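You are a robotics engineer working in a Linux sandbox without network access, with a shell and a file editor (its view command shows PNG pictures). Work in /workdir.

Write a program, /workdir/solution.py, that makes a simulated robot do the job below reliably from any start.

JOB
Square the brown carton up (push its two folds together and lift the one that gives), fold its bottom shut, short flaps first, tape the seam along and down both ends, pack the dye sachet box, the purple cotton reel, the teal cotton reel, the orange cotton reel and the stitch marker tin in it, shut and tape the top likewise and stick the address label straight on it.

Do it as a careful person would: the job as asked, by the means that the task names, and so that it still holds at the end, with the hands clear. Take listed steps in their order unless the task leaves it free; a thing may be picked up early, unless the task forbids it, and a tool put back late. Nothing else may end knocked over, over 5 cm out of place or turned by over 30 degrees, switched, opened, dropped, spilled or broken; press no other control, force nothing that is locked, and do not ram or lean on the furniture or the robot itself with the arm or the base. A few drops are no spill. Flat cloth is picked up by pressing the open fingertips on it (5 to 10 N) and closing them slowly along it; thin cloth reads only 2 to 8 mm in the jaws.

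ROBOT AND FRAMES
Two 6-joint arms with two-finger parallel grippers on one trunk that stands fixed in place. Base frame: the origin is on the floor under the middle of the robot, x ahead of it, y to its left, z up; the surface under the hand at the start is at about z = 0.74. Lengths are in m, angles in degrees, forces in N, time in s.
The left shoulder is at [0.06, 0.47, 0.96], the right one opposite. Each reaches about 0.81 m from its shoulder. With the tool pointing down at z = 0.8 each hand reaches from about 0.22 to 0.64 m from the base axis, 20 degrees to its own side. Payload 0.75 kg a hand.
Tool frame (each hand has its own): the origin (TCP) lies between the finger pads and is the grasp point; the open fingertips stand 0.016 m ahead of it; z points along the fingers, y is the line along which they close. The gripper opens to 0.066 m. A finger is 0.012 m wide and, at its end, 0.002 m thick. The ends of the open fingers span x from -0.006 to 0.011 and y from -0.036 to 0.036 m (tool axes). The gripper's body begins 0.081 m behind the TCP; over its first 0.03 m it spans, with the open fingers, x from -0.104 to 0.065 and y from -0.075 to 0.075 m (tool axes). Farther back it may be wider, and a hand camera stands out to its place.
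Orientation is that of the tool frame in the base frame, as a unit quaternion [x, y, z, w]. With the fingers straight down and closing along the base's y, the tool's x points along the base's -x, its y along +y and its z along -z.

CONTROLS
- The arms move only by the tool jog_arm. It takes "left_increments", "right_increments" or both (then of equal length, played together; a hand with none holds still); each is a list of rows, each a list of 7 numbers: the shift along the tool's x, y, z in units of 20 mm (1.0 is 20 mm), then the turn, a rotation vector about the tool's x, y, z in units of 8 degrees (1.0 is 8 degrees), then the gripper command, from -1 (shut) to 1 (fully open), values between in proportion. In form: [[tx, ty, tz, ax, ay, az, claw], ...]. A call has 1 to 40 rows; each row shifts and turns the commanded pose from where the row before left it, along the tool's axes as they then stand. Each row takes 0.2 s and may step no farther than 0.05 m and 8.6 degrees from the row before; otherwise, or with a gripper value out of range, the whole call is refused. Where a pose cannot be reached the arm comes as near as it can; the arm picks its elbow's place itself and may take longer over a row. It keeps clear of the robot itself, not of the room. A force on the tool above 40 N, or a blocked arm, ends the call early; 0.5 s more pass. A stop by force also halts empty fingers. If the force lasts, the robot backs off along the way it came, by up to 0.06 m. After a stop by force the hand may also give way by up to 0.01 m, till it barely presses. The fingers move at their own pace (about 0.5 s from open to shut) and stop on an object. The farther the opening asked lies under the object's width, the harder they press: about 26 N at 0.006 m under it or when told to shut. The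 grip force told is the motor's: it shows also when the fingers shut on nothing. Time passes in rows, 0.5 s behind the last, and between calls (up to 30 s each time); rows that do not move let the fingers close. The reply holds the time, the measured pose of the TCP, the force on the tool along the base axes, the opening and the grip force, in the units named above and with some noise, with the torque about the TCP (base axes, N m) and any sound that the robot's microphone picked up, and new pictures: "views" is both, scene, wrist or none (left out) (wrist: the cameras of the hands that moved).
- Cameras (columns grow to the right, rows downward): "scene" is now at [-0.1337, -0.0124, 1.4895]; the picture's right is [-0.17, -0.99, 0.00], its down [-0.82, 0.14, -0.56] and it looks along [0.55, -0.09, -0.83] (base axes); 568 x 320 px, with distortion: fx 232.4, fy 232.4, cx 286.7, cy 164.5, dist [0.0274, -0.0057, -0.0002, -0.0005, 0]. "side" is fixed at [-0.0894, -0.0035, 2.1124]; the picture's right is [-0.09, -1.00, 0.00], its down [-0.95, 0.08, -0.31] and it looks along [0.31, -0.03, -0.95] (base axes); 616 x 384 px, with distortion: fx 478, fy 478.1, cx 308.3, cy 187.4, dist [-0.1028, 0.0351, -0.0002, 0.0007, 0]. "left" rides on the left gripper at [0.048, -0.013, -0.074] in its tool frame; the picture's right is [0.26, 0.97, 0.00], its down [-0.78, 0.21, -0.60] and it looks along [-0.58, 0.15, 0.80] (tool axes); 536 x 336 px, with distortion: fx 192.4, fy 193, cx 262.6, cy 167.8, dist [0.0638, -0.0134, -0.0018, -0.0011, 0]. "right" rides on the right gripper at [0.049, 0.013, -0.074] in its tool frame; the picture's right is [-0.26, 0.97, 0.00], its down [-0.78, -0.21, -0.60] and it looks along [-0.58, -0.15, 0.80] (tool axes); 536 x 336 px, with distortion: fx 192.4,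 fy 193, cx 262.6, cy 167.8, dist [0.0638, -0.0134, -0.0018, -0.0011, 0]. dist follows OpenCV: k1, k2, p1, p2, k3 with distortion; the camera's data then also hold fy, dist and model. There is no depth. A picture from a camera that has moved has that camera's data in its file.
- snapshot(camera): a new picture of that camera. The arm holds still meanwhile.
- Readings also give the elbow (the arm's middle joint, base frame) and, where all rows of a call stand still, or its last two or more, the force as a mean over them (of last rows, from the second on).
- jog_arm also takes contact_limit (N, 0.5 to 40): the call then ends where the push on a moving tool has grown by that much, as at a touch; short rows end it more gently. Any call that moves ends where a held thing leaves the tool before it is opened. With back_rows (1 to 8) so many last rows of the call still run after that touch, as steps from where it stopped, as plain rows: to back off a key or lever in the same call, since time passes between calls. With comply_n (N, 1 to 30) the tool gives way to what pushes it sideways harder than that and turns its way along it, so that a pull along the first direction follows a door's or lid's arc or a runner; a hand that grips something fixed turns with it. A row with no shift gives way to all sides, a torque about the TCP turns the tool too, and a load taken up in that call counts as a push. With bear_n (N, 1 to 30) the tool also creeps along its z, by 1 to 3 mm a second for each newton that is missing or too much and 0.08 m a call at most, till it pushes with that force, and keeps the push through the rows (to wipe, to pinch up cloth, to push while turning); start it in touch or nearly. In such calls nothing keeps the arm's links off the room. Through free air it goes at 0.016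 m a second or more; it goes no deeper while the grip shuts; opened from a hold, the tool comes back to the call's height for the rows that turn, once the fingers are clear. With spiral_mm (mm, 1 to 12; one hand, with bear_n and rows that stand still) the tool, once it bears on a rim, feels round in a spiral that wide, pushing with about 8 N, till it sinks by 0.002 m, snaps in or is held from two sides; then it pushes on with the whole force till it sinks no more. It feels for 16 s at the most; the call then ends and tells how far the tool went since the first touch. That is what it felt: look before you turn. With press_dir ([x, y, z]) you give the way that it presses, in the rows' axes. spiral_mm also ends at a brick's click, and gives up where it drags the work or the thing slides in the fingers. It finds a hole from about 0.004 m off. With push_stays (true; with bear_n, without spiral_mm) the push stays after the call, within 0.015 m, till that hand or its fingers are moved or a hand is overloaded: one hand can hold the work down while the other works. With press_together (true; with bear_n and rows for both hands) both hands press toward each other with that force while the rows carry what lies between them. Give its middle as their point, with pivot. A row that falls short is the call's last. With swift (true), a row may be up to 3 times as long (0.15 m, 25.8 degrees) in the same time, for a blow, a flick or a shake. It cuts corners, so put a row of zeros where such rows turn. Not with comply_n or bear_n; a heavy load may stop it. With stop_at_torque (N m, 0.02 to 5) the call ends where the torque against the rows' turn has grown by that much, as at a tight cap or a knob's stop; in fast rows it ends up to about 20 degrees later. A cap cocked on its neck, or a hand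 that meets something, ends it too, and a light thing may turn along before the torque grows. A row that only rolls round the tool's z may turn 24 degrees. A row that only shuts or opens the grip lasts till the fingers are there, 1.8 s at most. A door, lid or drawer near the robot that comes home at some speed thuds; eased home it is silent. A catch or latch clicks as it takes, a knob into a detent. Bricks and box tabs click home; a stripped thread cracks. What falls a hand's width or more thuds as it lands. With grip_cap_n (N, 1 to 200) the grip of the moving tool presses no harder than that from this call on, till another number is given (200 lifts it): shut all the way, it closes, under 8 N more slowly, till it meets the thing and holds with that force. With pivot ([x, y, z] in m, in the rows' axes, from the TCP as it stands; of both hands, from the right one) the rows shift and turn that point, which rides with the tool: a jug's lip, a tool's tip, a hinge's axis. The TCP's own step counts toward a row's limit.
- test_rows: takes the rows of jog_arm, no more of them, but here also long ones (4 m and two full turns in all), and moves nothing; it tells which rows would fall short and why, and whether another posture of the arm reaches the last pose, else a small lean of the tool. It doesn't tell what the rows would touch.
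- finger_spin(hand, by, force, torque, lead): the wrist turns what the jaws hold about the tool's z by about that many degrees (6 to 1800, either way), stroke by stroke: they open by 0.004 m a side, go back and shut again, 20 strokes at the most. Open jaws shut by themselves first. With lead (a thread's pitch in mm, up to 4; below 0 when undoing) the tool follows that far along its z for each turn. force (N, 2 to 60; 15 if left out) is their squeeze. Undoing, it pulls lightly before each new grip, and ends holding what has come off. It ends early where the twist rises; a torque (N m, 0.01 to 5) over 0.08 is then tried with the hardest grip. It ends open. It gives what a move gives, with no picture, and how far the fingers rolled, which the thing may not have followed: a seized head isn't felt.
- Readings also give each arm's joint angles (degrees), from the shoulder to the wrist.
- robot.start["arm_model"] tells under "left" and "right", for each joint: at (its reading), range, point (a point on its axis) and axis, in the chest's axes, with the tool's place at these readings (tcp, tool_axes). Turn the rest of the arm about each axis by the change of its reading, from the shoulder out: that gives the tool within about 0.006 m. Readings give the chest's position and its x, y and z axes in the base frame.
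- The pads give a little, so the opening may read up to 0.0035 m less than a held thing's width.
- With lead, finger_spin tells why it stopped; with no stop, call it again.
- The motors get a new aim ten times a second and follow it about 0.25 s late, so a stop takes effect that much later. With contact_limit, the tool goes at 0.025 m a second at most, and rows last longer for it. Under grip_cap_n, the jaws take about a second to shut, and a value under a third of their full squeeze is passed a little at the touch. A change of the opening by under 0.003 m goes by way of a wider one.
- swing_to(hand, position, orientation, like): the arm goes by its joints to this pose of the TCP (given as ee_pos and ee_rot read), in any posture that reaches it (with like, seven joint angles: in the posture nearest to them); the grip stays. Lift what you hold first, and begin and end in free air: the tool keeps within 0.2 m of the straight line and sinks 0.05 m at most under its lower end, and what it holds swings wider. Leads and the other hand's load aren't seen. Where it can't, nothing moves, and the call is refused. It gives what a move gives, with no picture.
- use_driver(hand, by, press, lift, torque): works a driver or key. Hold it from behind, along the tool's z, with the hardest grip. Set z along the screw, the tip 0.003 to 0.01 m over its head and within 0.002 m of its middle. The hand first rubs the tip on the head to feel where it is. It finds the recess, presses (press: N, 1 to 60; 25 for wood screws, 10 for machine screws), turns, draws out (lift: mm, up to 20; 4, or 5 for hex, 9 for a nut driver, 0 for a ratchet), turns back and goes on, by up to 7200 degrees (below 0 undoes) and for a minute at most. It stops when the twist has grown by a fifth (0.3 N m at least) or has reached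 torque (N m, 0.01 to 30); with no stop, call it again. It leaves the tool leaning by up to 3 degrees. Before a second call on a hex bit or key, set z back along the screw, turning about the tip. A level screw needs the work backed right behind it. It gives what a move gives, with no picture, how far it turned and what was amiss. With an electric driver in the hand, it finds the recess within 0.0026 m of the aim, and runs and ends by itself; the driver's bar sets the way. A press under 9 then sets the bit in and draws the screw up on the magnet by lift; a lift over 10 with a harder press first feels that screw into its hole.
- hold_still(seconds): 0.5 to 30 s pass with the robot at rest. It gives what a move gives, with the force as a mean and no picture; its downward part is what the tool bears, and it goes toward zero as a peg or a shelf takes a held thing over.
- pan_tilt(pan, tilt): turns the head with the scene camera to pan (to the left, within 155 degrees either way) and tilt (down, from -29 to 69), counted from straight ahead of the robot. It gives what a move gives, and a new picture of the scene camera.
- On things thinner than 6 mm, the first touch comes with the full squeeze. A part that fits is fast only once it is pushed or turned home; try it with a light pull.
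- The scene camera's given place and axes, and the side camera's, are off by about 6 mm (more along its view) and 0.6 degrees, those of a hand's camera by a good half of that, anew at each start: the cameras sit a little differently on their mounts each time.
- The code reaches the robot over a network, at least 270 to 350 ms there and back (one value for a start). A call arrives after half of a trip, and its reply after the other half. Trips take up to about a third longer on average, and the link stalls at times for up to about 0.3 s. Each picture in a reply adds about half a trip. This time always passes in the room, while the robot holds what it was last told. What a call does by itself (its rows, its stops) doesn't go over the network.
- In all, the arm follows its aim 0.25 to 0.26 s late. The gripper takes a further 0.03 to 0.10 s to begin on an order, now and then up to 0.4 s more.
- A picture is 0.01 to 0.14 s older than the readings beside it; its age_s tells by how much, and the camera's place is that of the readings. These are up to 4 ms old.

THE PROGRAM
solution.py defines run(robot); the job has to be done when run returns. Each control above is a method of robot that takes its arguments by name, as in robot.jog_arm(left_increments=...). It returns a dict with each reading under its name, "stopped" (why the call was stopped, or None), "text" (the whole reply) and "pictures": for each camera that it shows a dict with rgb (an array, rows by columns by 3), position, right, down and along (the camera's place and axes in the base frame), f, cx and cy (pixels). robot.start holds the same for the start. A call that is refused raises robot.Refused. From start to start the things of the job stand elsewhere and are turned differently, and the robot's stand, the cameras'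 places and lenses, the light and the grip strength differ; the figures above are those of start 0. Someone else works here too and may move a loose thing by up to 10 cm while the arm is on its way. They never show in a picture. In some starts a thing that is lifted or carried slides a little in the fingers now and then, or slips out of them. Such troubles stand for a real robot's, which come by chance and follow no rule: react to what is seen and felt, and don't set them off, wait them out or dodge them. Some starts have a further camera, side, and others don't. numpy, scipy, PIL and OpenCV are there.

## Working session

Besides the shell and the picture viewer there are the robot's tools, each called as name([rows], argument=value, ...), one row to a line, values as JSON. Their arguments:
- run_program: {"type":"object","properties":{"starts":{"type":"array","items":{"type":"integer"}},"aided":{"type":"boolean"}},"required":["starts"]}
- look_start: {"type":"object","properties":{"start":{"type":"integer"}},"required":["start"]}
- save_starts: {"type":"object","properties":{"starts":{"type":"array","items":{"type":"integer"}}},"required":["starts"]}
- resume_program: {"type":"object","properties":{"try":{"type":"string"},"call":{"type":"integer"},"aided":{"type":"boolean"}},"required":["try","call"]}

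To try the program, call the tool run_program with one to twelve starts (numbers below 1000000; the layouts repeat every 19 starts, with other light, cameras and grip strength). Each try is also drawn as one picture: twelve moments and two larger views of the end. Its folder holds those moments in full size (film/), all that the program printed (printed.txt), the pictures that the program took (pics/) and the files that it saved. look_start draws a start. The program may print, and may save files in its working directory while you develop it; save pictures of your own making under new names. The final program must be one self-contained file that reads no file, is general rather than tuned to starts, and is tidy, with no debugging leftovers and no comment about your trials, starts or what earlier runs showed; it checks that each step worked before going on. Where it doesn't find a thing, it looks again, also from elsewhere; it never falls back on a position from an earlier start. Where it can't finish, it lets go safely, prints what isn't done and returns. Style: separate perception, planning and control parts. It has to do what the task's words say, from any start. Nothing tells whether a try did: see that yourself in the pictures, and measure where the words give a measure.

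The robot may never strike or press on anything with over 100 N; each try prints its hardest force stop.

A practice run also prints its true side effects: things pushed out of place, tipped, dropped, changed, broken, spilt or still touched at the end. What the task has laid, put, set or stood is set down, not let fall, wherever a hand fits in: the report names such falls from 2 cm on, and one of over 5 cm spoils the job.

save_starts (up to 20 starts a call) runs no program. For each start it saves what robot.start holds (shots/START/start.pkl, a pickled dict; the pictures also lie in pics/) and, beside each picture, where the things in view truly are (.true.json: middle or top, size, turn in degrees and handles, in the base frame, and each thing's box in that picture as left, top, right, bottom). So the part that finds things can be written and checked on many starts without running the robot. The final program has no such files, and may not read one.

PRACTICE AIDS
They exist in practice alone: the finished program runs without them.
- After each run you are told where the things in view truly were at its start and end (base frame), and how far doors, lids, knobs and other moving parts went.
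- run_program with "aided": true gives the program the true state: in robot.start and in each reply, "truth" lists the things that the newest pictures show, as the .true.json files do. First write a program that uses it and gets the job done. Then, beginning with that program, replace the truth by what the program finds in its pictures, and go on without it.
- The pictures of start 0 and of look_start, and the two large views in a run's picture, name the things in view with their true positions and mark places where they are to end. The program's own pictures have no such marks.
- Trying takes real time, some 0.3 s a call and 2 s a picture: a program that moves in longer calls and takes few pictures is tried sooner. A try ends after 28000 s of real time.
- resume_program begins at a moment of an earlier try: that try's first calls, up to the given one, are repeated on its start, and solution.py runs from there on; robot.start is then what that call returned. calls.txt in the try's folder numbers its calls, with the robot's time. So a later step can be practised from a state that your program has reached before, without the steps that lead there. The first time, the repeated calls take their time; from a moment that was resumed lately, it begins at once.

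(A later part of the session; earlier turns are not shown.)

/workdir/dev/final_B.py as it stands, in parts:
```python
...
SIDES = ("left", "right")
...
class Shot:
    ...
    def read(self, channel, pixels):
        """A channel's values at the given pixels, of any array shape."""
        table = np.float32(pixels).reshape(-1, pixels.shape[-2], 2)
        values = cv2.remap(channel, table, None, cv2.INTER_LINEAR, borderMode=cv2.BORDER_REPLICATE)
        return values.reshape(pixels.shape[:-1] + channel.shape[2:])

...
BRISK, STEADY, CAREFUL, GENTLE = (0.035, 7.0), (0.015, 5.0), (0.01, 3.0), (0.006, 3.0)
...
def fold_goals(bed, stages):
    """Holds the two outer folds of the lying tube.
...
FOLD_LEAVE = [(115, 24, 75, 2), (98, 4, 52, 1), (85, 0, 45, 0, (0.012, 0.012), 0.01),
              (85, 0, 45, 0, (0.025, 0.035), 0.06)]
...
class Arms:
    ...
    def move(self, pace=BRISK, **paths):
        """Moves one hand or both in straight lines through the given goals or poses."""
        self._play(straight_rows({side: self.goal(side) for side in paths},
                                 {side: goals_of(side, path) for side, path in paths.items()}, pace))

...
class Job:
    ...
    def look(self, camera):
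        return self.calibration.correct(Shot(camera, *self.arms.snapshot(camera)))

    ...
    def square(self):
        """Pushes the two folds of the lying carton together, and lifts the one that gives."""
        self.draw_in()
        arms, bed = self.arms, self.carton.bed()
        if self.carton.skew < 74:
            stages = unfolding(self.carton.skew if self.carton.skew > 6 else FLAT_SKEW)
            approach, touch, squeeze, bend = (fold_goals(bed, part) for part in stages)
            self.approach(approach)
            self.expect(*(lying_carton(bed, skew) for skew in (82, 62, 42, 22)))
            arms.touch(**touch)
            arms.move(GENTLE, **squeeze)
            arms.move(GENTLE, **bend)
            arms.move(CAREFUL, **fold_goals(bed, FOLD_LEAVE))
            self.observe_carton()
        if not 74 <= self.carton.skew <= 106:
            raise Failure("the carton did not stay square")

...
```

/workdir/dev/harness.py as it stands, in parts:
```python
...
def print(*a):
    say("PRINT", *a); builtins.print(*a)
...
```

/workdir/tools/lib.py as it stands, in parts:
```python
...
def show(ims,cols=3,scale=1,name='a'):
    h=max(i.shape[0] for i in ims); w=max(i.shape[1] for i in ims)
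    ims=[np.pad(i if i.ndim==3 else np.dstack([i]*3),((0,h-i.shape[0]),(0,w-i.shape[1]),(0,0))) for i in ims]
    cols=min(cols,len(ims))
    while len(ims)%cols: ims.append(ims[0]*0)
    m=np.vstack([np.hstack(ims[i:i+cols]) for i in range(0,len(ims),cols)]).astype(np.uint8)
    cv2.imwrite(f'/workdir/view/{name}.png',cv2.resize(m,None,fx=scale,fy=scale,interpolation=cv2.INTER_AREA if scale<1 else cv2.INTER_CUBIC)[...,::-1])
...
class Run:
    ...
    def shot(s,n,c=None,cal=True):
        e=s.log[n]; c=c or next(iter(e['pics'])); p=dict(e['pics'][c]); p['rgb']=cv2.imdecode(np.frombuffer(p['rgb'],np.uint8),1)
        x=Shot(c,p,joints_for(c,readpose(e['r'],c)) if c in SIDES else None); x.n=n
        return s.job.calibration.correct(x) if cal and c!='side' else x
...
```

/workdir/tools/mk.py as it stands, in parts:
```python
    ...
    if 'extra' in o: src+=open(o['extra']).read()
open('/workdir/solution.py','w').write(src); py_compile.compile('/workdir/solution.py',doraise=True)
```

```bash
cd /workdir; cmp solution.py dev/final_B.py; python3 - <<'E'
import pickle
d=pickle.load(open('runs/118_start286/log.pkl','rb')); print({k:v['n'] for k,v in d['marks'].items()})
E
python3 tools/mk.py from=118_start286:1 stop=2 tries=1; python3 - <<'E'
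s=open('/workdir/solution.py').read()
a="            arms.move(GENTLE, **bend)\n            arms.move(CAREFUL, **fold_goals(bed, FOLD_LEAVE))"
assert a in s
s=s.replace(a,"""            for k in range(len(bend["left"])):
                try:
                    arms.move(GENTLE, **{h: bend[h][k:k + 1] for h in SIDES})
                finally:
                    [self.look(c) for c in ("scene", "left", "right")]
            arms.move(CAREFUL, **fold_goals(bed, FOLD_LEAVE))""")
open('/workdir/solution.py','w').write(s)
E
cat tools/mk.py | head -40
```

```text
{0: 0, 1: 43, 2: 218, 3: 231, 4: 242, 5: 292, 6: 307, 7: 318, 8: 336, 9: 353, 10: 370, 11: 387, 12: 430, 13: 443, 14: 454, 15: 504, 16: 511, 17: 527, 18: 549, 19: 551}
resume 118_start286 call 43 step square the carton and stand it on its top
# mk.py [final] [stop=N] [watch=scene|both] [from=RUN:STEP] [extra=file] -> solution.py
import sys,glob,pickle,base64,py_compile
o=dict(a.split('=') if '=' in a else (a,1) for a in sys.argv[1:])
src=''.join(open(f).read() for f in sorted(glob.glob('/workdir/dev/src/[1-5]_*.py')))
if 'final' in o: src=''.join(l for l in src.splitlines(True) if '#DEV' not in l)
else:
    st=None
    if 'from' in o:
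        r,k=o['from'].split(':'); run=glob.glob(f'/workdir/runs/{r}*')[0]; D=pickle.load(open(run+'/log.pkl','rb')); m=dict(k=99,n=D['log'][-1]['n'],name='end',job=D['job']) if k=='end' else D['marks'][int(k)]
        st=base64.b64encode(pickle.dumps(m)).decode(); print('resume',run.split('/')[-1],'call',m['n'],'step',m['name'])
    src+=open('/workdir/dev/harness.py').read()+f"\nSTOP={o.get('stop',99)}\nTRIES={o.get('tries',6)}\nWATCH={o.get('watch')!r}\nSTATE={st!r}\n"
    if 'extra' in o: src+=open(o['extra']).read()
open('/workdir/solution.py','w').write(src); py_compile.compile('/workdir/solution.py',doraise=True)
```

resume_program(try="118_start286", call=43)

```text
start 286: the program ran to its end; ended at 339 s after 152 calls; force stops 0; side effects: none; picture: runs/121_start286/film.png
truly, at the start (base frame, m): dye sachet box middle [0.361, 0.315, 0.755], turned 94.0 degrees; brown carton inside top [0.265, -0.034, 0.818], turned -99.0 degrees; purple cotton reel middle [0.276, 0.151, 0.761], turned -111.0 degrees; teal cotton reel middle [0.248, 0.369, 0.761], turned 143.0 degrees; orange cotton reel middle [0.364, 0.137, 0.761], turned 84.0 degrees; stitch marker tin middle [0.268, 0.247, 0.753], turned 105.0 degrees; address label middle [0.476, 0.234, 0.815], turned -94.0 degrees; brown carton left wall middle [0.315, -0.006, 0.748], turned to 2.0 degrees (shut 90.0, open 0.0); brown carton left bottom flap middle [0.231, 0.007, 0.748], turned to 0.0 degrees (shut 90.0, open 0.0); brown carton front bottom flap middle [0.222, -0.028, 0.742], turned to 0.0 degrees (shut 90.0, open 0.0); brown carton left top flap middle [0.399, -0.019, 0.748], turned to 0.0 degrees (shut 90.0, open 0.0); brown carton front top flap middle [0.397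, -0.054, 0.742], turned to 0.0 degrees (shut 90.0, open 0.0); label feeder middle [0.502, 0.232, 0.777], turned -94.0 degrees; brown carton back wall middle [0.287, -0.189, 0.751], turned to 178.0 degrees (shut 90.0, open 0.0); brown carton back bottom flap middle [0.199, -0.176, 0.751], turned to 0.0 degrees (shut 90.0, open 0.0); brown carton back top flap middle [0.374, -0.203, 0.751], turned to 0.0 degrees (shut 90.0, open 0.0)
truly, at the end (base frame, m): brown carton middle [0.221, -0.006, 0.866], turned -90.0 degrees; dye sachet box middle [0.381, 0.352, 0.755], turned 136.0 degrees; brown carton inside top [0.298, -0.006, 0.911], turned -90.0 degrees; purple cotton reel middle [0.489, 0.352, 0.761], turned -126.0 degrees; teal cotton reel middle [0.248, 0.369, 0.761], turned 143.0 degrees; orange cotton reel middle [0.578, 0.354, 0.761], turned 175.0 degrees; stitch marker tin middle [0.428, 0.426, 0.753], turned 60.0 degrees; address label middle [0.476, 0.234, 0.815], turned -94.0 degrees; brown carton right bottom flap middle [0.297, -0.117, 0.951], turned to -0.0 degrees (shut 90.0, open 0.0); brown carton left bottom flap middle [0.298, 0.107, 0.951], turned to 0.0 degrees (shut 90.0, open 0.0); brown carton front bottom flap middle [0.221, -0.006, 0.955], turned to 0.6 degrees (shut 90.0, open 0.0); brown carton left wall middle [0.298, 0.107, 0.866], turned to 90.5 degrees (shut 90.0, open 0.0); brown carton right wall middle [0.298, -0.117, 0.866], turned to 90.5 degrees (shut 90.0, open 0.0); brown carton back bottom flap middle [0.374, -0.004, 0.955], turned to 0.0 degrees (shut 90.0, open 0.0); brown carton back wall middle [0.374, -0.004, 0.866], turned to 89.5 degrees (shut 90.0, open 0.0); brown carton left top flap middle [0.298, 0.106, 0.782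], turned to 1.2 degrees (shut 90.0, open 0.0)
truly, parts that move: brown carton left wall turns from 90 (shut) to 0 (open) degrees: 2 at the start, 2 to 135 on the way, 90.5 at the end; brown carton left bottom flap turns from 90 (shut) to 0 (open) degrees: 0 at the start, 0 to 0 on the way, 0 at the end; brown carton front bottom flap turns from 90 (shut) to 0 (open) degrees: 0 at the start, 0 to 0.6 on the way, 0.6 at the end; brown carton left top flap turns from 90 (shut) to 0 (open) degrees: 0 at the start, -0.2 to 1.4 on the way, 1.2 at the end; brown carton front top flap turns from 90 (shut) to 0 (open) degrees: 0 at the start, 0 to 0.2 on the way, 0.1 at the end; brown carton back wall turns from 90 (shut) to 0 (open) degrees: 178 at the start, 45 to 178 on the way, 89.5 at the end; brown carton back bottom flap turns from 90 (shut) to 0 (open) degrees: 0 at the start, 0 to 0 on the way, 0 at the end; brown carton back top flap turns from 90 (shut) to 0 (open) degrees: 0 at the start, 0 to 0 on the way, 0 at the end
```

```bash
cd /workdir; cp dev/final_B.py solution.py; grep "square:\|^   carton" runs/121_start286/log.txt | cut -c1-200; python3 - <<'E'
exec(open('/workdir/tools/lib.py').read())
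R=Run('121_start286')
ns=[n for n,e in R.log.items() if 'square' in str(e['where']) and e['pics']]
print([(n,list(R.log[n]['pics'])) for n in ns][:6])
E
grep -n "def move" -A48 dev/src/4_control.py
```

```text
   carton [ 0.3014 -0.1189  0.7461] -99.5 2.3 [0. 0. 0. 0.]
   carton [ 0.3364 -0.0325  0.7457] -92.7 2.1 [0. 0. 0. 0.]
135 t255 square:2673 jog_ | l [0.346 0.173 0.756] e[ 0  1 -1] r0.3 | r [ 0.327 -0.242  0.757] e[0 0 0] r0.3
136 t256 square:2673 jog_ | l [0.346 0.173 0.756] e[ 0  1 -1] r0.2 | r [ 0.326 -0.242  0.756] e[-1  0 -1] r0.4
137 t257 square:2673 jog_ | l [0.347 0.174 0.758] e[1 2 1] r0.3 | r [ 0.326 -0.242  0.758] e[0 0 1] r0.3
138 t260 square:2674 jog_ | l [0.347 0.173 0.757] e[1 1 0] r0.3 F[-4 13 12] T0.40 | r [ 0.326 -0.208  0.759] e[-2  3  0] r0.2 F[ -5 -14   2] T0.23
139 t261 square:2677 jog_ | l [0.347 0.173 0.757] e[1 1 0] r0.3 F[-4 14 10] T0.38 | r [ 0.326 -0.208  0.78 ] e[-2  2  0] r0.3 F[ -1 -10  -8] T0.13
143 t264 square:2677 jog_ | l [0.347 0.173 0.757] e[1 1 0] r0.5 F[-3 21 13] T0.45 | r [ 0.326 -0.208  0.781] e[-1  2  1] r0.3 F[  2 -17  -2] T0.72
147 t267 square:2677 jog_ | l [0.347 0.173 0.757] e[1 1 0] r0.5 F[ 1 12 10] T0.30 | r [ 0.327 -0.206  0.804] e[-1  2 -1] r0.3 F[ -1 -12  -7] T0.14
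151 t271 square:2677 jog_ | l [0.35  0.177 0.757] e[4 4 0] r1.0 F[ 5  5 -5] T0.24 | r [ 0.331 -0.197  0.835] e[ 3 -8 -4] r0.9 F[ -2 -15  -4] T0.06
155 t274 square:2677 jog_ | l [0.354 0.184 0.758] e[8 9 1] r1.1 F[-2 15 15] T0.87 | r [ 0.337 -0.187  0.859] e[  7 -23  -8] r2.6 F[ -6 -26  -1] T0.57
159 t278 square:2677 jog_ | l [0.349 0.178 0.779] e[ 3  2 -1] r0.5 F[2 3 2] T0.32 | r [ 0.332 -0.124  0.891] e[0 3 1] r0.2 F[-7 -9  4] T0.36
163 t283 square:2677 jog_ | l [0.347 0.158 0.84 ] e[ 2  1 -1] r0.3 F[1 3 4] T0.33 | r [ 0.333 -0.106  0.896] e[0 4 1] r0.7 F[-5 -8  3] T0.36
167 t287 square:2677 jog_ | l [0.342 0.12  0.89 ] e[-2  0 -2] r0.2 F[-5  5  6] T0.32 | r [ 0.334 -0.074  0.901] e[0 3 1] r0.4 F[-4 -7  1] T0.32
171 t290 square:2677 jog_ | l [0.348 0.116 0.903] e[5 7 0] r1.0 F[ 0 10 -6] T0.50 | r [ 0.34  -0.071  0.896] e[ 5 -6 -4] r0.6 F[ -8 -17   0] T0.24
175 t297 square:2680 jog_ | l [0.348 0.204 0.816] e[1 1 0] r0.5 | r [ 0.333 -0.114  0.961] e[0 2 0] r0.5
   carton [0.3391 0.0369 0.8179] -91.6 87.4 [0. 0. 0. 0.]
   carton [ 0.3023 -0.0099  0.8665] -89.2 90.0 [ 1. -0. -0.  1.]
[(140, ['scene']), (141, ['left']), (142, ['right']), (144, ['scene']), (145, ['left']), (146, ['right'])]
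137:    def move(self, pace=BRISK, **paths):
138-        """Moves one hand or both in straight lines through the given goals or poses."""
139-        self._play(straight_rows({side: self.goal(side) for side in paths},
140-                                 {side: goals_of(side, path) for side, path in paths.items()}, pace))
141-
142-    def travel(self, obstacles, **poses):
143-        """Moves one hand or both by their joints, round the obstacles and a hand that stays.
144-
145-        Where the two arms would meet on the way, they go in turn.
146-        """
147-        for side, hand in self.hands.items():
148-            if side in poses:
149-                hand.forget_trims()
150-            else:
151-                obstacles = obstacles + hand.bulk()
152-        rows = {side: joint_rows(side, self.goal(side), within_reach(side, pose), obstacles, self.hands[side].load)
153-                for side, pose in poses.items()}
154-        if len(rows) == 2 and arms_meet(rows):
155-            say("      ARMS MEET")  #DEV
156-            for side, pose in (("left", HOME["left"]), ("right", poses["right"]), ("left", poses["left"])):
157-                self.travel(obstacles, **{side: pose})
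158-        else:
159-            self._play(rows)
160-
161-    def grip(self, rows=4, **openings):
162-        self._play({side: [replace(self.goal(side), opening=opening)] * rows for side, opening in openings.items()})
163-
164-    def settle(self, *sides):
165-        """Trims the commands of hands in free air until they read as being at their goals."""
166-        reverses = dict.fromkeys(sides, False)
167-        for _ in range(3):
168-            off = [side for side in sides if apart(self.pose(side), self.goal(side).pose)[0] > 0.0025]
169-            if not off:
170-                return
171-            for side in off:
172-                hand = self.hands[side]
173-                error = np.clip(hand.joints - joints_for(side, self.pose(side)), -1.5, 1.5)
174-                reverses[side] = hand.trim_by(error, reverses[side])
175-            self._play({side: [self.goal(side)] * 2 for side in off})
176-
177-    def touch(self, **goals):
178-        """Lowers the hands till they stop following, and takes their goals to be at that height."""
179-        for side in goals:
180-            self.hands[side].bias = 0.004 * Z
181-        self.move(GENTLE, **goals)
182-        free = list(goals)
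183-        for _ in range(8):
184-            heights = {side: origin(self.read_pose(side))[2] for side in free}
185-            for side in free:
```

```bash
cd /workdir; python3 - <<'E'
exec(open('/workdir/tools/lib.py').read())
R=Run('121_start286')
ims=[]
for n in (152,156,160):
    s=R.shot(n,cal=False).rgb; ims.append(cv2.resize(s[60:260,120:440],(536,336),interpolation=cv2.INTER_CUBIC)); ims+= [R.shot(n+k,cal=False).rgb for k in (1,2)]
show(ims,3,0.9)
E
```

```text
(no output)
```

View /workdir/view/a.png

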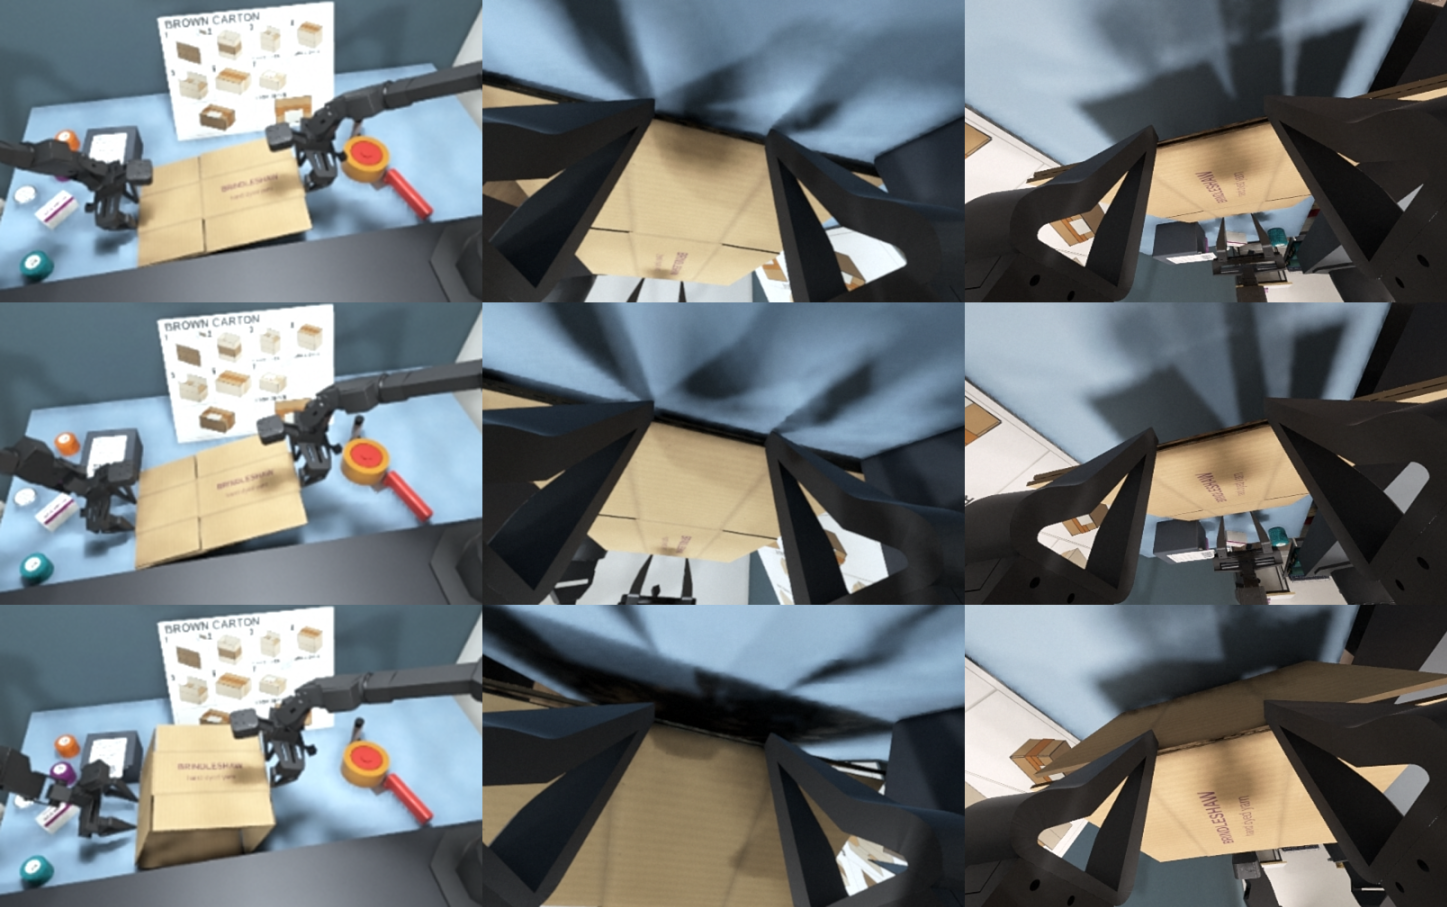

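```bash
cd /workdir; cmp solution.py dev/final_B.py && echo "final B in place"
```

```text
final B in place
```

run_program(starts=[319,320,321,322,323,324,325,326,327,328,329,330])

```text
start 319: the program ran to its end; ended at 1033 s after 433 calls; force stops 0; side effects: none; picture: runs/122_start319/film.png
truly, at the start (base frame, m): brown carton middle [0.442, -0.045, 0.742], turned -90.0 degrees; dye sachet box middle [0.449, 0.183, 0.755], turned 10.0 degrees; brown carton inside top [0.397, -0.045, 0.818], turned -90.0 degrees; purple cotton reel middle [0.362, 0.306, 0.761], turned -159.0 degrees; teal cotton reel middle [0.337, 0.23, 0.761], turned -80.0 degrees; orange cotton reel middle [0.479, 0.308, 0.761], turned -128.0 degrees; stitch marker tin middle [0.38, 0.399, 0.753], turned 77.0 degrees; address label middle [0.562, 0.23, 0.815], turned -90.0 degrees; label feeder middle [0.588, 0.23, 0.777], turned -90.0 degrees; brown carton left bottom flap middle [0.357, -0.01, 0.748], turned to 0.0 degrees (shut 90.0, open 0.0); brown carton front bottom flap middle [0.353, -0.045, 0.742], turned to 0.0 degrees (shut 90.0, open 0.0); brown carton left wall middle [0.442, -0.01, 0.748], turned to 2.0 degrees (shut 90.0, open 0.0); brown carton back bottom flap middle [0.353, -0.195, 0.751], turned to 0.0 degrees (shut 90.0, open 0.0); brown carton back wall middle [0.442, -0.195, 0.751], turned to 178.0 degrees (shut 90.0, open 0.0); brown carton left top flap middle [0.527, -0.01, 0.748], turned to 0.0 degrees (shut 90.0, open 0.0); brown carton front top flap middle [0.531, -0.045, 0.742], turned to 0.0 degrees (shut 90.0, open 0.0)
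truly, at the end (base frame, m): brown carton middle [0.399, -0.04, 0.792], turned -33.0 degrees; dye sachet box middle [0.319, -0.116, 0.761], turned -125.0 degrees; purple cotton reel middle [0.355, -0.159, 0.767], turned 153.0 degrees; teal cotton reel middle [0.381, -0.112, 0.767], turned 0.0 degrees; orange cotton reel middle [0.366, -0.053, 0.767], turned 4.0 degrees; stitch marker tin middle [0.372, -0.083, 0.801], turned 88.0 degrees; address label middle [0.372, -0.082, 0.845], turned -121.0 degrees; red tape gun middle [0.47, -0.455, 0.769], turned 10.0 degrees
truly, parts that move: brown carton left bottom flap turns from 90 (shut) to 0 (open) degrees: 0 at the start, 0 to 172 on the way, 89.8 at the end; brown carton front bottom flap turns from 90 (shut) to 0 (open) degrees: 0 at the start, -1.5 to 90.7 on the way, 90.1 at the end; brown carton left wall turns from 90 (shut) to 0 (open) degrees: 2 at the start, 2 to 135 on the way, 87.6 at the end; brown carton back bottom flap turns from 90 (shut) to 0 (open) degrees: 0 at the start, 0 to 90.7 on the way, 90.1 at the end; brown carton back wall turns from 90 (shut) to 0 (open) degrees: 178 at the start, 45 to 178 on the way, 92.4 at the end; brown carton left top flap turns from 90 (shut) to 0 (open) degrees: 0 at the start, -1.9 to 172 on the way, 104.7 at the end; brown carton front top flap turns from 90 (shut) to 0 (open) degrees: 0 at the start, -77 to 90.7 on the way, 90.7 at the end; brown carton back top flap turns from 90 (shut) to 0 (open) degrees: 0 at the start, -79.3 to 90.7 on the way, 90.3 at the end
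The carton is packed, taped and labelled.

start 320: the program ran to its end; ended at 1349 s after 581 calls; force stops 0; side effects: none; picture: runs/122_start320/film.png
truly, at the start (base frame, m): brown carton middle [0.343, -0.254, 0.742], turned -86.0 degrees; dye sachet box middle [0.274, 0.121, 0.755], turned -52.0 degrees; brown carton inside top [0.299, -0.257, 0.818], turned -86.0 degrees; purple cotton reel middle [0.356, -0.051, 0.761], turned 141.0 degrees; teal cotton reel middle [0.42, 0.211, 0.761], turned 5.0 degrees; orange cotton reel middle [0.364, 0.099, 0.761], turned 16.0 degrees; stitch marker tin middle [0.263, -0.082, 0.753], turned 171.0 degrees; address label middle [0.525, -0.014, 0.815], turned -74.0 degrees; leaflet middle [0.61, -0.329, 0.873], turned -86.0 degrees; brown carton back top flap middle [0.442, -0.398, 0.751], turned to 0.0 degrees (shut 90.0, open 0.0); brown carton front top flap middle [0.432, -0.248, 0.742], turned to 0.0 degrees (shut 90.0, open 0.0); brown carton left top flap middle [0.426, -0.214, 0.748], turned to 0.0 degrees (shut 90.0, open 0.0); brown carton back wall middle [0.353, -0.404, 0.751], turned to 178.0 degrees (shut 90.0, open 0.0); brown carton left wall middle [0.341, -0.219, 0.748], turned to 2.0 degrees (shut 90.0, open 0.0); brown carton back bottom flap middle [0.264, -0.41, 0.751], turned to 0.0 degrees (shut 90.0, open 0.0); brown carton front bottom flap middle [0.255, -0.26, 0.742], turned to 0.0 degrees (shut 90.0, open 0.0)
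truly, at the end (base frame, m): brown carton middle [0.403, -0.152, 0.792], turned -43.0 degrees; dye sachet box middle [0.311, -0.214, 0.761], turned 50.0 degrees; brown carton inside top [0.351, -0.208, 0.748], turned -43.0 degrees; purple cotton reel middle [0.335, -0.26, 0.766], turned 69.0 degrees; teal cotton reel middle [0.38, -0.209, 0.767], turned 57.0 degrees; orange cotton reel middle [0.367, -0.158, 0.767], turned 126.0 degrees; stitch marker tin middle [0.372, -0.183, 0.801], turned 86.0 degrees; address label middle [0.377, -0.188, 0.845], turned -131.0 degrees; red tape gun middle [0.366, -0.683, 0.769], turned 20.0 degrees; brown carton back top flap middle [0.329, -0.241, 0.843], turned to 90.6 degrees (shut 90.0, open 0.0); brown carton right top flap middle [0.407, -0.263, 0.83], turned to 103.7 degrees (shut 90.0, open 0.0); brown carton back wall middle [0.303, -0.269, 0.792], turned to 92.6 degrees (shut 90.0, open 0.0); brown carton right wall middle [0.435, -0.287, 0.792], turned to 87.4 degrees (shut 90.0, open 0.0)
truly, parts that move: brown carton back top flap turns from 90 (shut) to 0 (open) degrees: 0 at the start, -78 to 90.7 on the way, 90.6 at the end; brown carton front top flap turns from 90 (shut) to 0 (open) degrees: 0 at the start, -79.5 to 90.7 on the way, 90.7 at the end; brown carton left top flap turns from 90 (shut) to 0 (open) degrees: 0 at the start, 0 to 172 on the way, 104 at the end; brown carton back wall turns from 90 (shut) to 0 (open) degrees: 178 at the start, 45 to 178 on the way, 92.6 at the end; brown carton left wall turns from 90 (shut) to 0 (open) degrees: 2 at the start, 2 to 135 on the way, 87.4 at the end; brown carton back bottom flap turns from 90 (shut) to 0 (open) degrees: 0 at the start, 0 to 90.7 on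 the way, 90.1 at the end; brown carton front bottom flap turns from 90 (shut) to 0 (open) degrees: 0 at the start, 0 to 90.7 on the way, 90.1 at the end; brown carton left bottom flap turns from 90 (shut) to 0 (open) degrees: 0 at the start, 0 to 172 on the way, 89.8 at the end
Trying again: the dye sachet box is not where it was.
Trying again: stopped in row 10 (left hand): the held thing left the tool.
The stitch marker tin has slipped from the fingers.
The carton is packed, taped and labelled.

start 321: the program ran to its end; ended at 1084 s after 455 calls; force stops 0; side effects: none; picture: runs/122_start321/film.png
truly, at the start (base frame, m): dye sachet box middle [0.454, 0.089, 0.755], turned 164.0 degrees; brown carton inside top [0.33, -0.179, 0.818], turned -87.0 degrees; purple cotton reel middle [0.359, 0.183, 0.761], turned 49.0 degrees; teal cotton reel middle [0.449, 0.201, 0.761], turned -4.0 degrees; orange cotton reel middle [0.566, 0.244, 0.761], turned 87.0 degrees; stitch marker tin middle [0.347, 0.038, 0.753], turned -125.0 degrees; address label middle [0.588, 0.122, 0.815], turned -110.0 degrees; brown carton left wall middle [0.373, -0.141, 0.748], turned to 2.0 degrees (shut 90.0, open 0.0); brown carton left bottom flap middle [0.288, -0.146, 0.748], turned to 0.0 degrees (shut 90.0, open 0.0); brown carton front bottom flap middle [0.286, -0.181, 0.742], turned to 0.0 degrees (shut 90.0, open 0.0); brown carton left top flap middle [0.458, -0.136, 0.748], turned to 0.0 degrees (shut 90.0, open 0.0); brown carton front top flap middle [0.464, -0.171, 0.742], turned to 0.0 degrees (shut 90.0, open 0.0); brown carton back wall middle [0.384, -0.326, 0.751], turned to 178.0 degrees (shut 90.0, open 0.0); brown carton back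 bottom flap middle [0.295, -0.331, 0.751], turned to 0.0 degrees (shut 90.0, open 0.0); brown carton back top flap middle [0.472, -0.321, 0.751], turned to 0.0 degrees (shut 90.0, open 0.0); leaflet middle [0.687, -0.237, 0.873], turned -91.0 degrees
truly, at the end (base frame, m): brown carton middle [0.391, -0.038, 0.792], turned -34.0 degrees; dye sachet box middle [0.31, -0.118, 0.761], turned 59.0 degrees; brown carton inside top [0.348, -0.102, 0.748], turned -34.0 degrees; purple cotton reel middle [0.343, -0.158, 0.767], turned -45.0 degrees; teal cotton reel middle [0.379, -0.103, 0.767], turned 73.0 degrees; orange cotton reel middle [0.356, -0.046, 0.767], turned -149.0 degrees; stitch marker tin middle [0.362, -0.076, 0.801], turned -7.0 degrees; address label middle [0.367, -0.08, 0.845], turned -124.0 degrees; red tape gun middle [0.478, -0.591, 0.769], turned -8.0 degrees
truly, parts that move: brown carton left wall turns from 90 (shut) to 0 (open) degrees: 2 at the start, 2 to 135 on the way, 87.4 at the end; brown carton left bottom flap turns from 90 (shut) to 0 (open) degrees: 0 at the start, 0 to 172 on the way, 89.8 at the end; brown carton front bottom flap turns from 90 (shut) to 0 (open) degrees: 0 at the start, -1.5 to 90.7 on the way, 90.1 at the end; brown carton left top flap turns from 90 (shut) to 0 (open) degrees: 0 at the start, -0.8 to 172 on the way, 103.6 at the end; brown carton front top flap turns from 90 (shut) to 0 (open) degrees: 0 at the start, -74.7 to 90.7 on the way, 90.7 at the end; brown carton back wall turns from 90 (shut) to 0 (open) degrees: 178 at the start, 45 to 178 on the way, 92.6 at the end; brown carton back bottom flap turns from 90 (shut) to 0 (open) degrees: 0 at the start, -0.4 to 90.7 on the way, 90.1 at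 the end; brown carton back top flap turns from 90 (shut) to 0 (open) degrees: 0 at the start, -76.5 to 90.7 on the way, 90.5 at the end
The carton is packed, taped and labelled.

start 322: the program ran to its end; ended at 1212 s after 501 calls; force stops 0; side effects: none; picture: runs/122_start322/film.png
truly, at the start (base frame, m): brown carton middle [0.314, -0.103, 0.742], turned -99.0 degrees; dye sachet box middle [0.238, 0.268, 0.755], turned -109.0 degrees; brown carton inside top [0.27, -0.096, 0.818], turned -99.0 degrees; purple cotton reel middle [0.237, 0.088, 0.761], turned -87.0 degrees; teal cotton reel middle [0.388, 0.237, 0.761], turned 24.0 degrees; orange cotton reel middle [0.377, 0.098, 0.761], turned 18.0 degrees; stitch marker tin middle [0.265, 0.168, 0.753], turned -7.0 degrees; address label middle [0.526, 0.14, 0.815], turned -89.0 degrees; brown carton front top flap middle [0.401, -0.117, 0.742], turned to 0.0 degrees (shut 90.0, open 0.0); brown carton left top flap middle [0.403, -0.082, 0.748], turned to 0.0 degrees (shut 90.0, open 0.0); brown carton left wall middle [0.32, -0.068, 0.748], turned to 2.0 degrees (shut 90.0, open 0.0); brown carton back top flap middle [0.377, -0.265, 0.751], turned to 0.0 degrees (shut 90.0, open 0.0); brown carton back wall middle [0.29, -0.251, 0.751], turned to 178.0 degrees (shut 90.0, open 0.0); leaflet middle [0.624, -0.171, 0.873], turned -96.0 degrees; brown carton left bottom flap middle [0.236, -0.055, 0.748], turned to 0.0 degrees (shut 90.0, open 0.0); brown carton front bottom flap middle [0.226, -0.089, 0.742], turned to 0.0 degrees (shut 90.0, open 0.0)
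truly, at the end (base frame, m): brown carton middle [0.389, -0.024, 0.792], turned -38.0 degrees; dye sachet box middle [0.295, -0.087, 0.762], turned -128.0 degrees; brown carton inside top [0.342, -0.084, 0.748], turned -38.0 degrees; purple cotton reel middle [0.334, -0.132, 0.766], turned -170.0 degrees; teal cotton reel middle [0.366, -0.09, 0.767], turned 83.0 degrees; orange cotton reel middle [0.356, -0.036, 0.766], turned 146.0 degrees; stitch marker tin middle [0.361, -0.06, 0.801], turned 149.0 degrees; address label middle [0.364, -0.057, 0.845], turned -126.0 degrees; red tape gun middle [0.385, -0.549, 0.769], turned 15.0 degrees
truly, parts that move: brown carton front top flap turns from 90 (shut) to 0 (open) degrees: 0 at the start, -71.6 to 90.7 on the way, 90.7 at the end; brown carton left top flap turns from 90 (shut) to 0 (open) degrees: 0 at the start, 0 to 172 on the way, 103.8 at the end; brown carton left wall turns from 90 (shut) to 0 (open) degrees: 2 at the start, 2 to 135 on the way, 87.5 at the end; brown carton back top flap turns from 90 (shut) to 0 (open) degrees: 0 at the start, -77.1 to 90.7 on the way, 90.7 at the end; brown carton back wall turns from 90 (shut) to 0 (open) degrees: 178 at the start, 45 to 178 on the way, 92.5 at the end; brown carton left bottom flap turns from 90 (shut) to 0 (open) degrees: 0 at the start, 0 to 172 on the way, 89.8 at the end; brown carton front bottom flap turns from 90 (shut) to 0 (open) degrees: 0 at the start, 0 to 90.7 on the way, 90.1 at the end; brown carton back bottom flap turns from 90 (shut) to 0 (open) degrees: 0 at the start, 0 to 90.7 on the way, 90.1 at the end
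Trying again: stopped in row 5 (right hand): the held thing left the tool.
The carton is packed, taped and labelled.

start 323: the program ran to its end; ended at 1307 s after 544 calls; force stops 0; side effects: none; picture: runs/122_start323/film.png
truly, at the start (base frame, m): brown carton middle [0.423, -0.14, 0.742], turned -93.0 degrees; dye sachet box middle [0.375, 0.277, 0.755], turned 152.0 degrees; brown carton inside top [0.378, -0.137, 0.818], turned -93.0 degrees; purple cotton reel middle [0.33, 0.113, 0.761], turned -58.0 degrees; teal cotton reel middle [0.291, 0.198, 0.761], turned 88.0 degrees; orange cotton reel middle [0.391, 0.032, 0.761], turned 100.0 degrees; stitch marker tin middle [0.533, 0.047, 0.753], turned 99.0 degrees; address label middle [0.478, 0.156, 0.815], turned -92.0 degrees; label feeder middle [0.504, 0.156, 0.777], turned -92.0 degrees; brown carton left bottom flap middle [0.34, -0.1, 0.748], turned to 0.0 degrees (shut 90.0, open 0.0); brown carton front bottom flap middle [0.334, -0.135, 0.742], turned to 0.0 degrees (shut 90.0, open 0.0); brown carton left wall middle [0.425, -0.105, 0.748], turned to 2.0 degrees (shut 90.0, open 0.0); brown carton back bottom flap middle [0.326, -0.285, 0.751], turned to 0.0 degrees (shut 90.0, open 0.0); brown carton left top flap middle [0.51, -0.11, 0.748], turned to 0.0 degrees (shut 90.0, open 0.0); brown carton back wall middle [0.415, -0.29, 0.751], turned to 178.0 degrees (shut 90.0, open 0.0); brown carton front top flap middle [0.512, -0.145, 0.742], turned to 0.0 degrees (shut 90.0, open 0.0)
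truly, at the end (base frame, m): brown carton middle [0.403, -0.046, 0.792], turned -34.0 degrees; dye sachet box middle [0.32, -0.127, 0.761], turned 56.0 degrees; brown carton inside top [0.359, -0.11, 0.748], turned -34.0 degrees; purple cotton reel middle [0.355, -0.167, 0.767], turned -137.0 degrees; teal cotton reel middle [0.383, -0.114, 0.767], turned 152.0 degrees; orange cotton reel middle [0.368, -0.06, 0.767], turned -22.0 degrees; stitch marker tin middle [0.372, -0.088, 0.801], turned -84.0 degrees; address label middle [0.376, -0.082, 0.845], turned -123.0 degrees; red tape gun middle [0.504, -0.585, 0.769], turned 11.0 degrees
truly, parts that move: brown carton left bottom flap turns from 90 (shut) to 0 (open) degrees: 0 at the start, 0 to 172 on the way, 89.7 at the end; brown carton front bottom flap turns from 90 (shut) to 0 (open) degrees: 0 at the start, -1.5 to 90.6 on the way, 90.1 at the end; brown carton left wall turns from 90 (shut) to 0 (open) degrees: 2 at the start, 2 to 135 on the way, 87.5 at the end; brown carton back bottom flap turns from 90 (shut) to 0 (open) degrees: 0 at the start, -1.5 to 90.7 on the way, 90.1 at the end; brown carton left top flap turns from 90 (shut) to 0 (open) degrees: 0 at the start, 0 to 172 on the way, 105 at the end; brown carton back wall turns from 90 (shut) to 0 (open) degrees: 178 at the start, 45 to 178 on the way, 92.5 at the end; brown carton front top flap turns from 90 (shut) to 0 (open) degrees: 0 at the start, -80.2 to 90.7 on the way, 90.7 at the end; brown carton back top flap turns from 90 (shut) to 0 (open) degrees: 0 at the start, -80.1 to 90.7 on the way, 90.6 at the end
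Trying again: the tape does not run along the seam and down both ends.
The carton is packed, taped and labelled.

start 324: the program ran to its end; ended at 1465 s after 665 calls; force stops 4, the hardest at 40 N; side effects: none; picture: runs/122_start324/film.png
truly, at the start (base frame, m): brown carton middle [0.309, -0.041, 0.742], turned -99.0 degrees; dye sachet box middle [0.361, 0.315, 0.755], turned 94.0 degrees; brown carton inside top [0.265, -0.034, 0.818], turned -99.0 degrees; purple cotton reel middle [0.277, 0.151, 0.761], turned -111.0 degrees; teal cotton reel middle [0.248, 0.369, 0.761], turned 143.0 degrees; orange cotton reel middle [0.364, 0.137, 0.761], turned 84.0 degrees; stitch marker tin middle [0.268, 0.247, 0.753], turned 105.0 degrees; address label middle [0.476, 0.234, 0.815], turned -94.0 degrees; brown carton left wall middle [0.315, -0.006, 0.748], turned to 2.0 degrees (shut 90.0, open 0.0); brown carton left bottom flap middle [0.231, 0.007, 0.748], turned to 0.0 degrees (shut 90.0, open 0.0); brown carton front bottom flap middle [0.222, -0.028, 0.742], turned to 0.0 degrees (shut 90.0, open 0.0); brown carton left top flap middle [0.399, -0.019, 0.748], turned to 0.0 degrees (shut 90.0, open 0.0); brown carton front top flap middle [0.397, -0.055, 0.742], turned to 0.0 degrees (shut 90.0, open 0.0); label feeder middle [0.502, 0.232, 0.777], turned -94.0 degrees; brown carton back wall middle [0.287, -0.189, 0.751], turned to 178.0 degrees (shut 90.0, open 0.0); brown carton back bottom flap middle [0.199, -0.176, 0.751], turned to 0.0 degrees (shut 90.0, open 0.0)
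truly, at the end (base frame, m): brown carton middle [0.392, -0.031, 0.792], turned -33.0 degrees; dye sachet box middle [0.313, -0.109, 0.761], turned 56.0 degrees; purple cotton reel middle [0.348, -0.149, 0.767], turned -85.0 degrees; teal cotton reel middle [0.377, -0.098, 0.767], turned -33.0 degrees; orange cotton reel middle [0.361, -0.049, 0.766], turned 173.0 degrees; stitch marker tin middle [0.37, -0.075, 0.801], turned 176.0 degrees; address label middle [0.371, -0.068, 0.846], turned -122.0 degrees; red tape gun middle [0.365, -0.378, 0.769], turned 23.0 degrees
truly, parts that move: brown carton left wall turns from 90 (shut) to 0 (open) degrees: 2 at the start, 2 to 135 on the way, 87.5 at the end; brown carton left bottom flap turns from 90 (shut) to 0 (open) degrees: 0 at the start, 0 to 172 on the way, 89.7 at the end; brown carton front bottom flap turns from 90 (shut) to 0 (open) degrees: 0 at the start, -1.2 to 90.7 on the way, 90 at the end; brown carton left top flap turns from 90 (shut) to 0 (open) degrees: 0 at the start, 0 to 172 on the way, 103.7 at the end; brown carton front top flap turns from 90 (shut) to 0 (open) degrees: 0 at the start, -72.6 to 90.7 on the way, 90.7 at the end; brown carton back wall turns from 90 (shut) to 0 (open) degrees: 178 at the start, 45 to 178 on the way, 92.5 at the end; brown carton back bottom flap turns from 90 (shut) to 0 (open) degrees: 0 at the start, 0 to 90.7 on the way, 90 at the end; brown carton back top flap turns from 90 (shut) to 0 (open) degrees: 0 at the start, -77 to 90.7 on the way, 90.4 at the end
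Trying again: stopped in row 33 (right hand): the force on the tool passed its limit at 40 N (the readings are from after the stop).
Trying again: stopped in row 33 (right hand): the force on the tool passed its limit at 40 N (the readings are from after the stop).
Trying again: stopped in row 33 (right hand): the force on the tool passed its limit at 40 N (the readings are from after the stop).
Trying again: stopped in row 33 (right hand): the force on the tool passed its limit at 40 N (the readings are from after the stop).
The carton is packed, taped and labelled.

start 325: the program ran to its end; ended at 1178 s after 495 calls; force stops 0; side effects: none; picture: runs/122_start325/film.png
truly, at the start (base frame, m): brown carton middle [0.374, -0.109, 0.742], turned -89.0 degrees; dye sachet box middle [0.275, 0.239, 0.755], turned -164.0 degrees; brown carton inside top [0.329, -0.109, 0.818], turned -89.0 degrees; purple cotton reel middle [0.298, 0.109, 0.761], turned 97.0 degrees; teal cotton reel middle [0.398, 0.306, 0.761], turned -82.0 degrees; orange cotton reel middle [0.381, 0.105, 0.761], turned -106.0 degrees; stitch marker tin middle [0.467, 0.058, 0.753], turned 30.0 degrees; address label middle [0.462, 0.18, 0.815], turned -90.0 degrees; label feeder middle [0.488, 0.18, 0.777], turned -90.0 degrees; brown carton left wall middle [0.374, -0.073, 0.748], turned to 2.0 degrees (shut 90.0, open 0.0); brown carton left bottom flap middle [0.289, -0.074, 0.748], turned to 0.0 degrees (shut 90.0, open 0.0); brown carton front bottom flap middle [0.285, -0.109, 0.742], turned to 0.0 degrees (shut 90.0, open 0.0); brown carton left top flap middle [0.459, -0.073, 0.748], turned to 0.0 degrees (shut 90.0, open 0.0); brown carton front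 top flap middle [0.463, -0.108, 0.742], turned to 0.0 degrees (shut 90.0, open 0.0); brown carton back wall middle [0.375, -0.258, 0.751], turned to 178.0 degrees (shut 90.0, open 0.0); brown carton back bottom flap middle [0.286, -0.259, 0.751], turned to 0.0 degrees (shut 90.0, open 0.0)
truly, at the end (base frame, m): brown carton middle [0.403, -0.04, 0.792], turned -38.0 degrees; dye sachet box middle [0.317, -0.11, 0.761], turned -131.0 degrees; brown carton inside top [0.357, -0.101, 0.748], turned -38.0 degrees; purple cotton reel middle [0.348, -0.157, 0.767], turned 5.0 degrees; teal cotton reel middle [0.386, -0.109, 0.767], turned -22.0 degrees; orange cotton reel middle [0.371, -0.059, 0.766], turned -97.0 degrees; stitch marker tin middle [0.373, -0.087, 0.801], turned 113.0 degrees; address label middle [0.377, -0.074, 0.845], turned -128.0 degrees; red tape gun middle [0.377, -0.503, 0.769], turned 10.0 degrees
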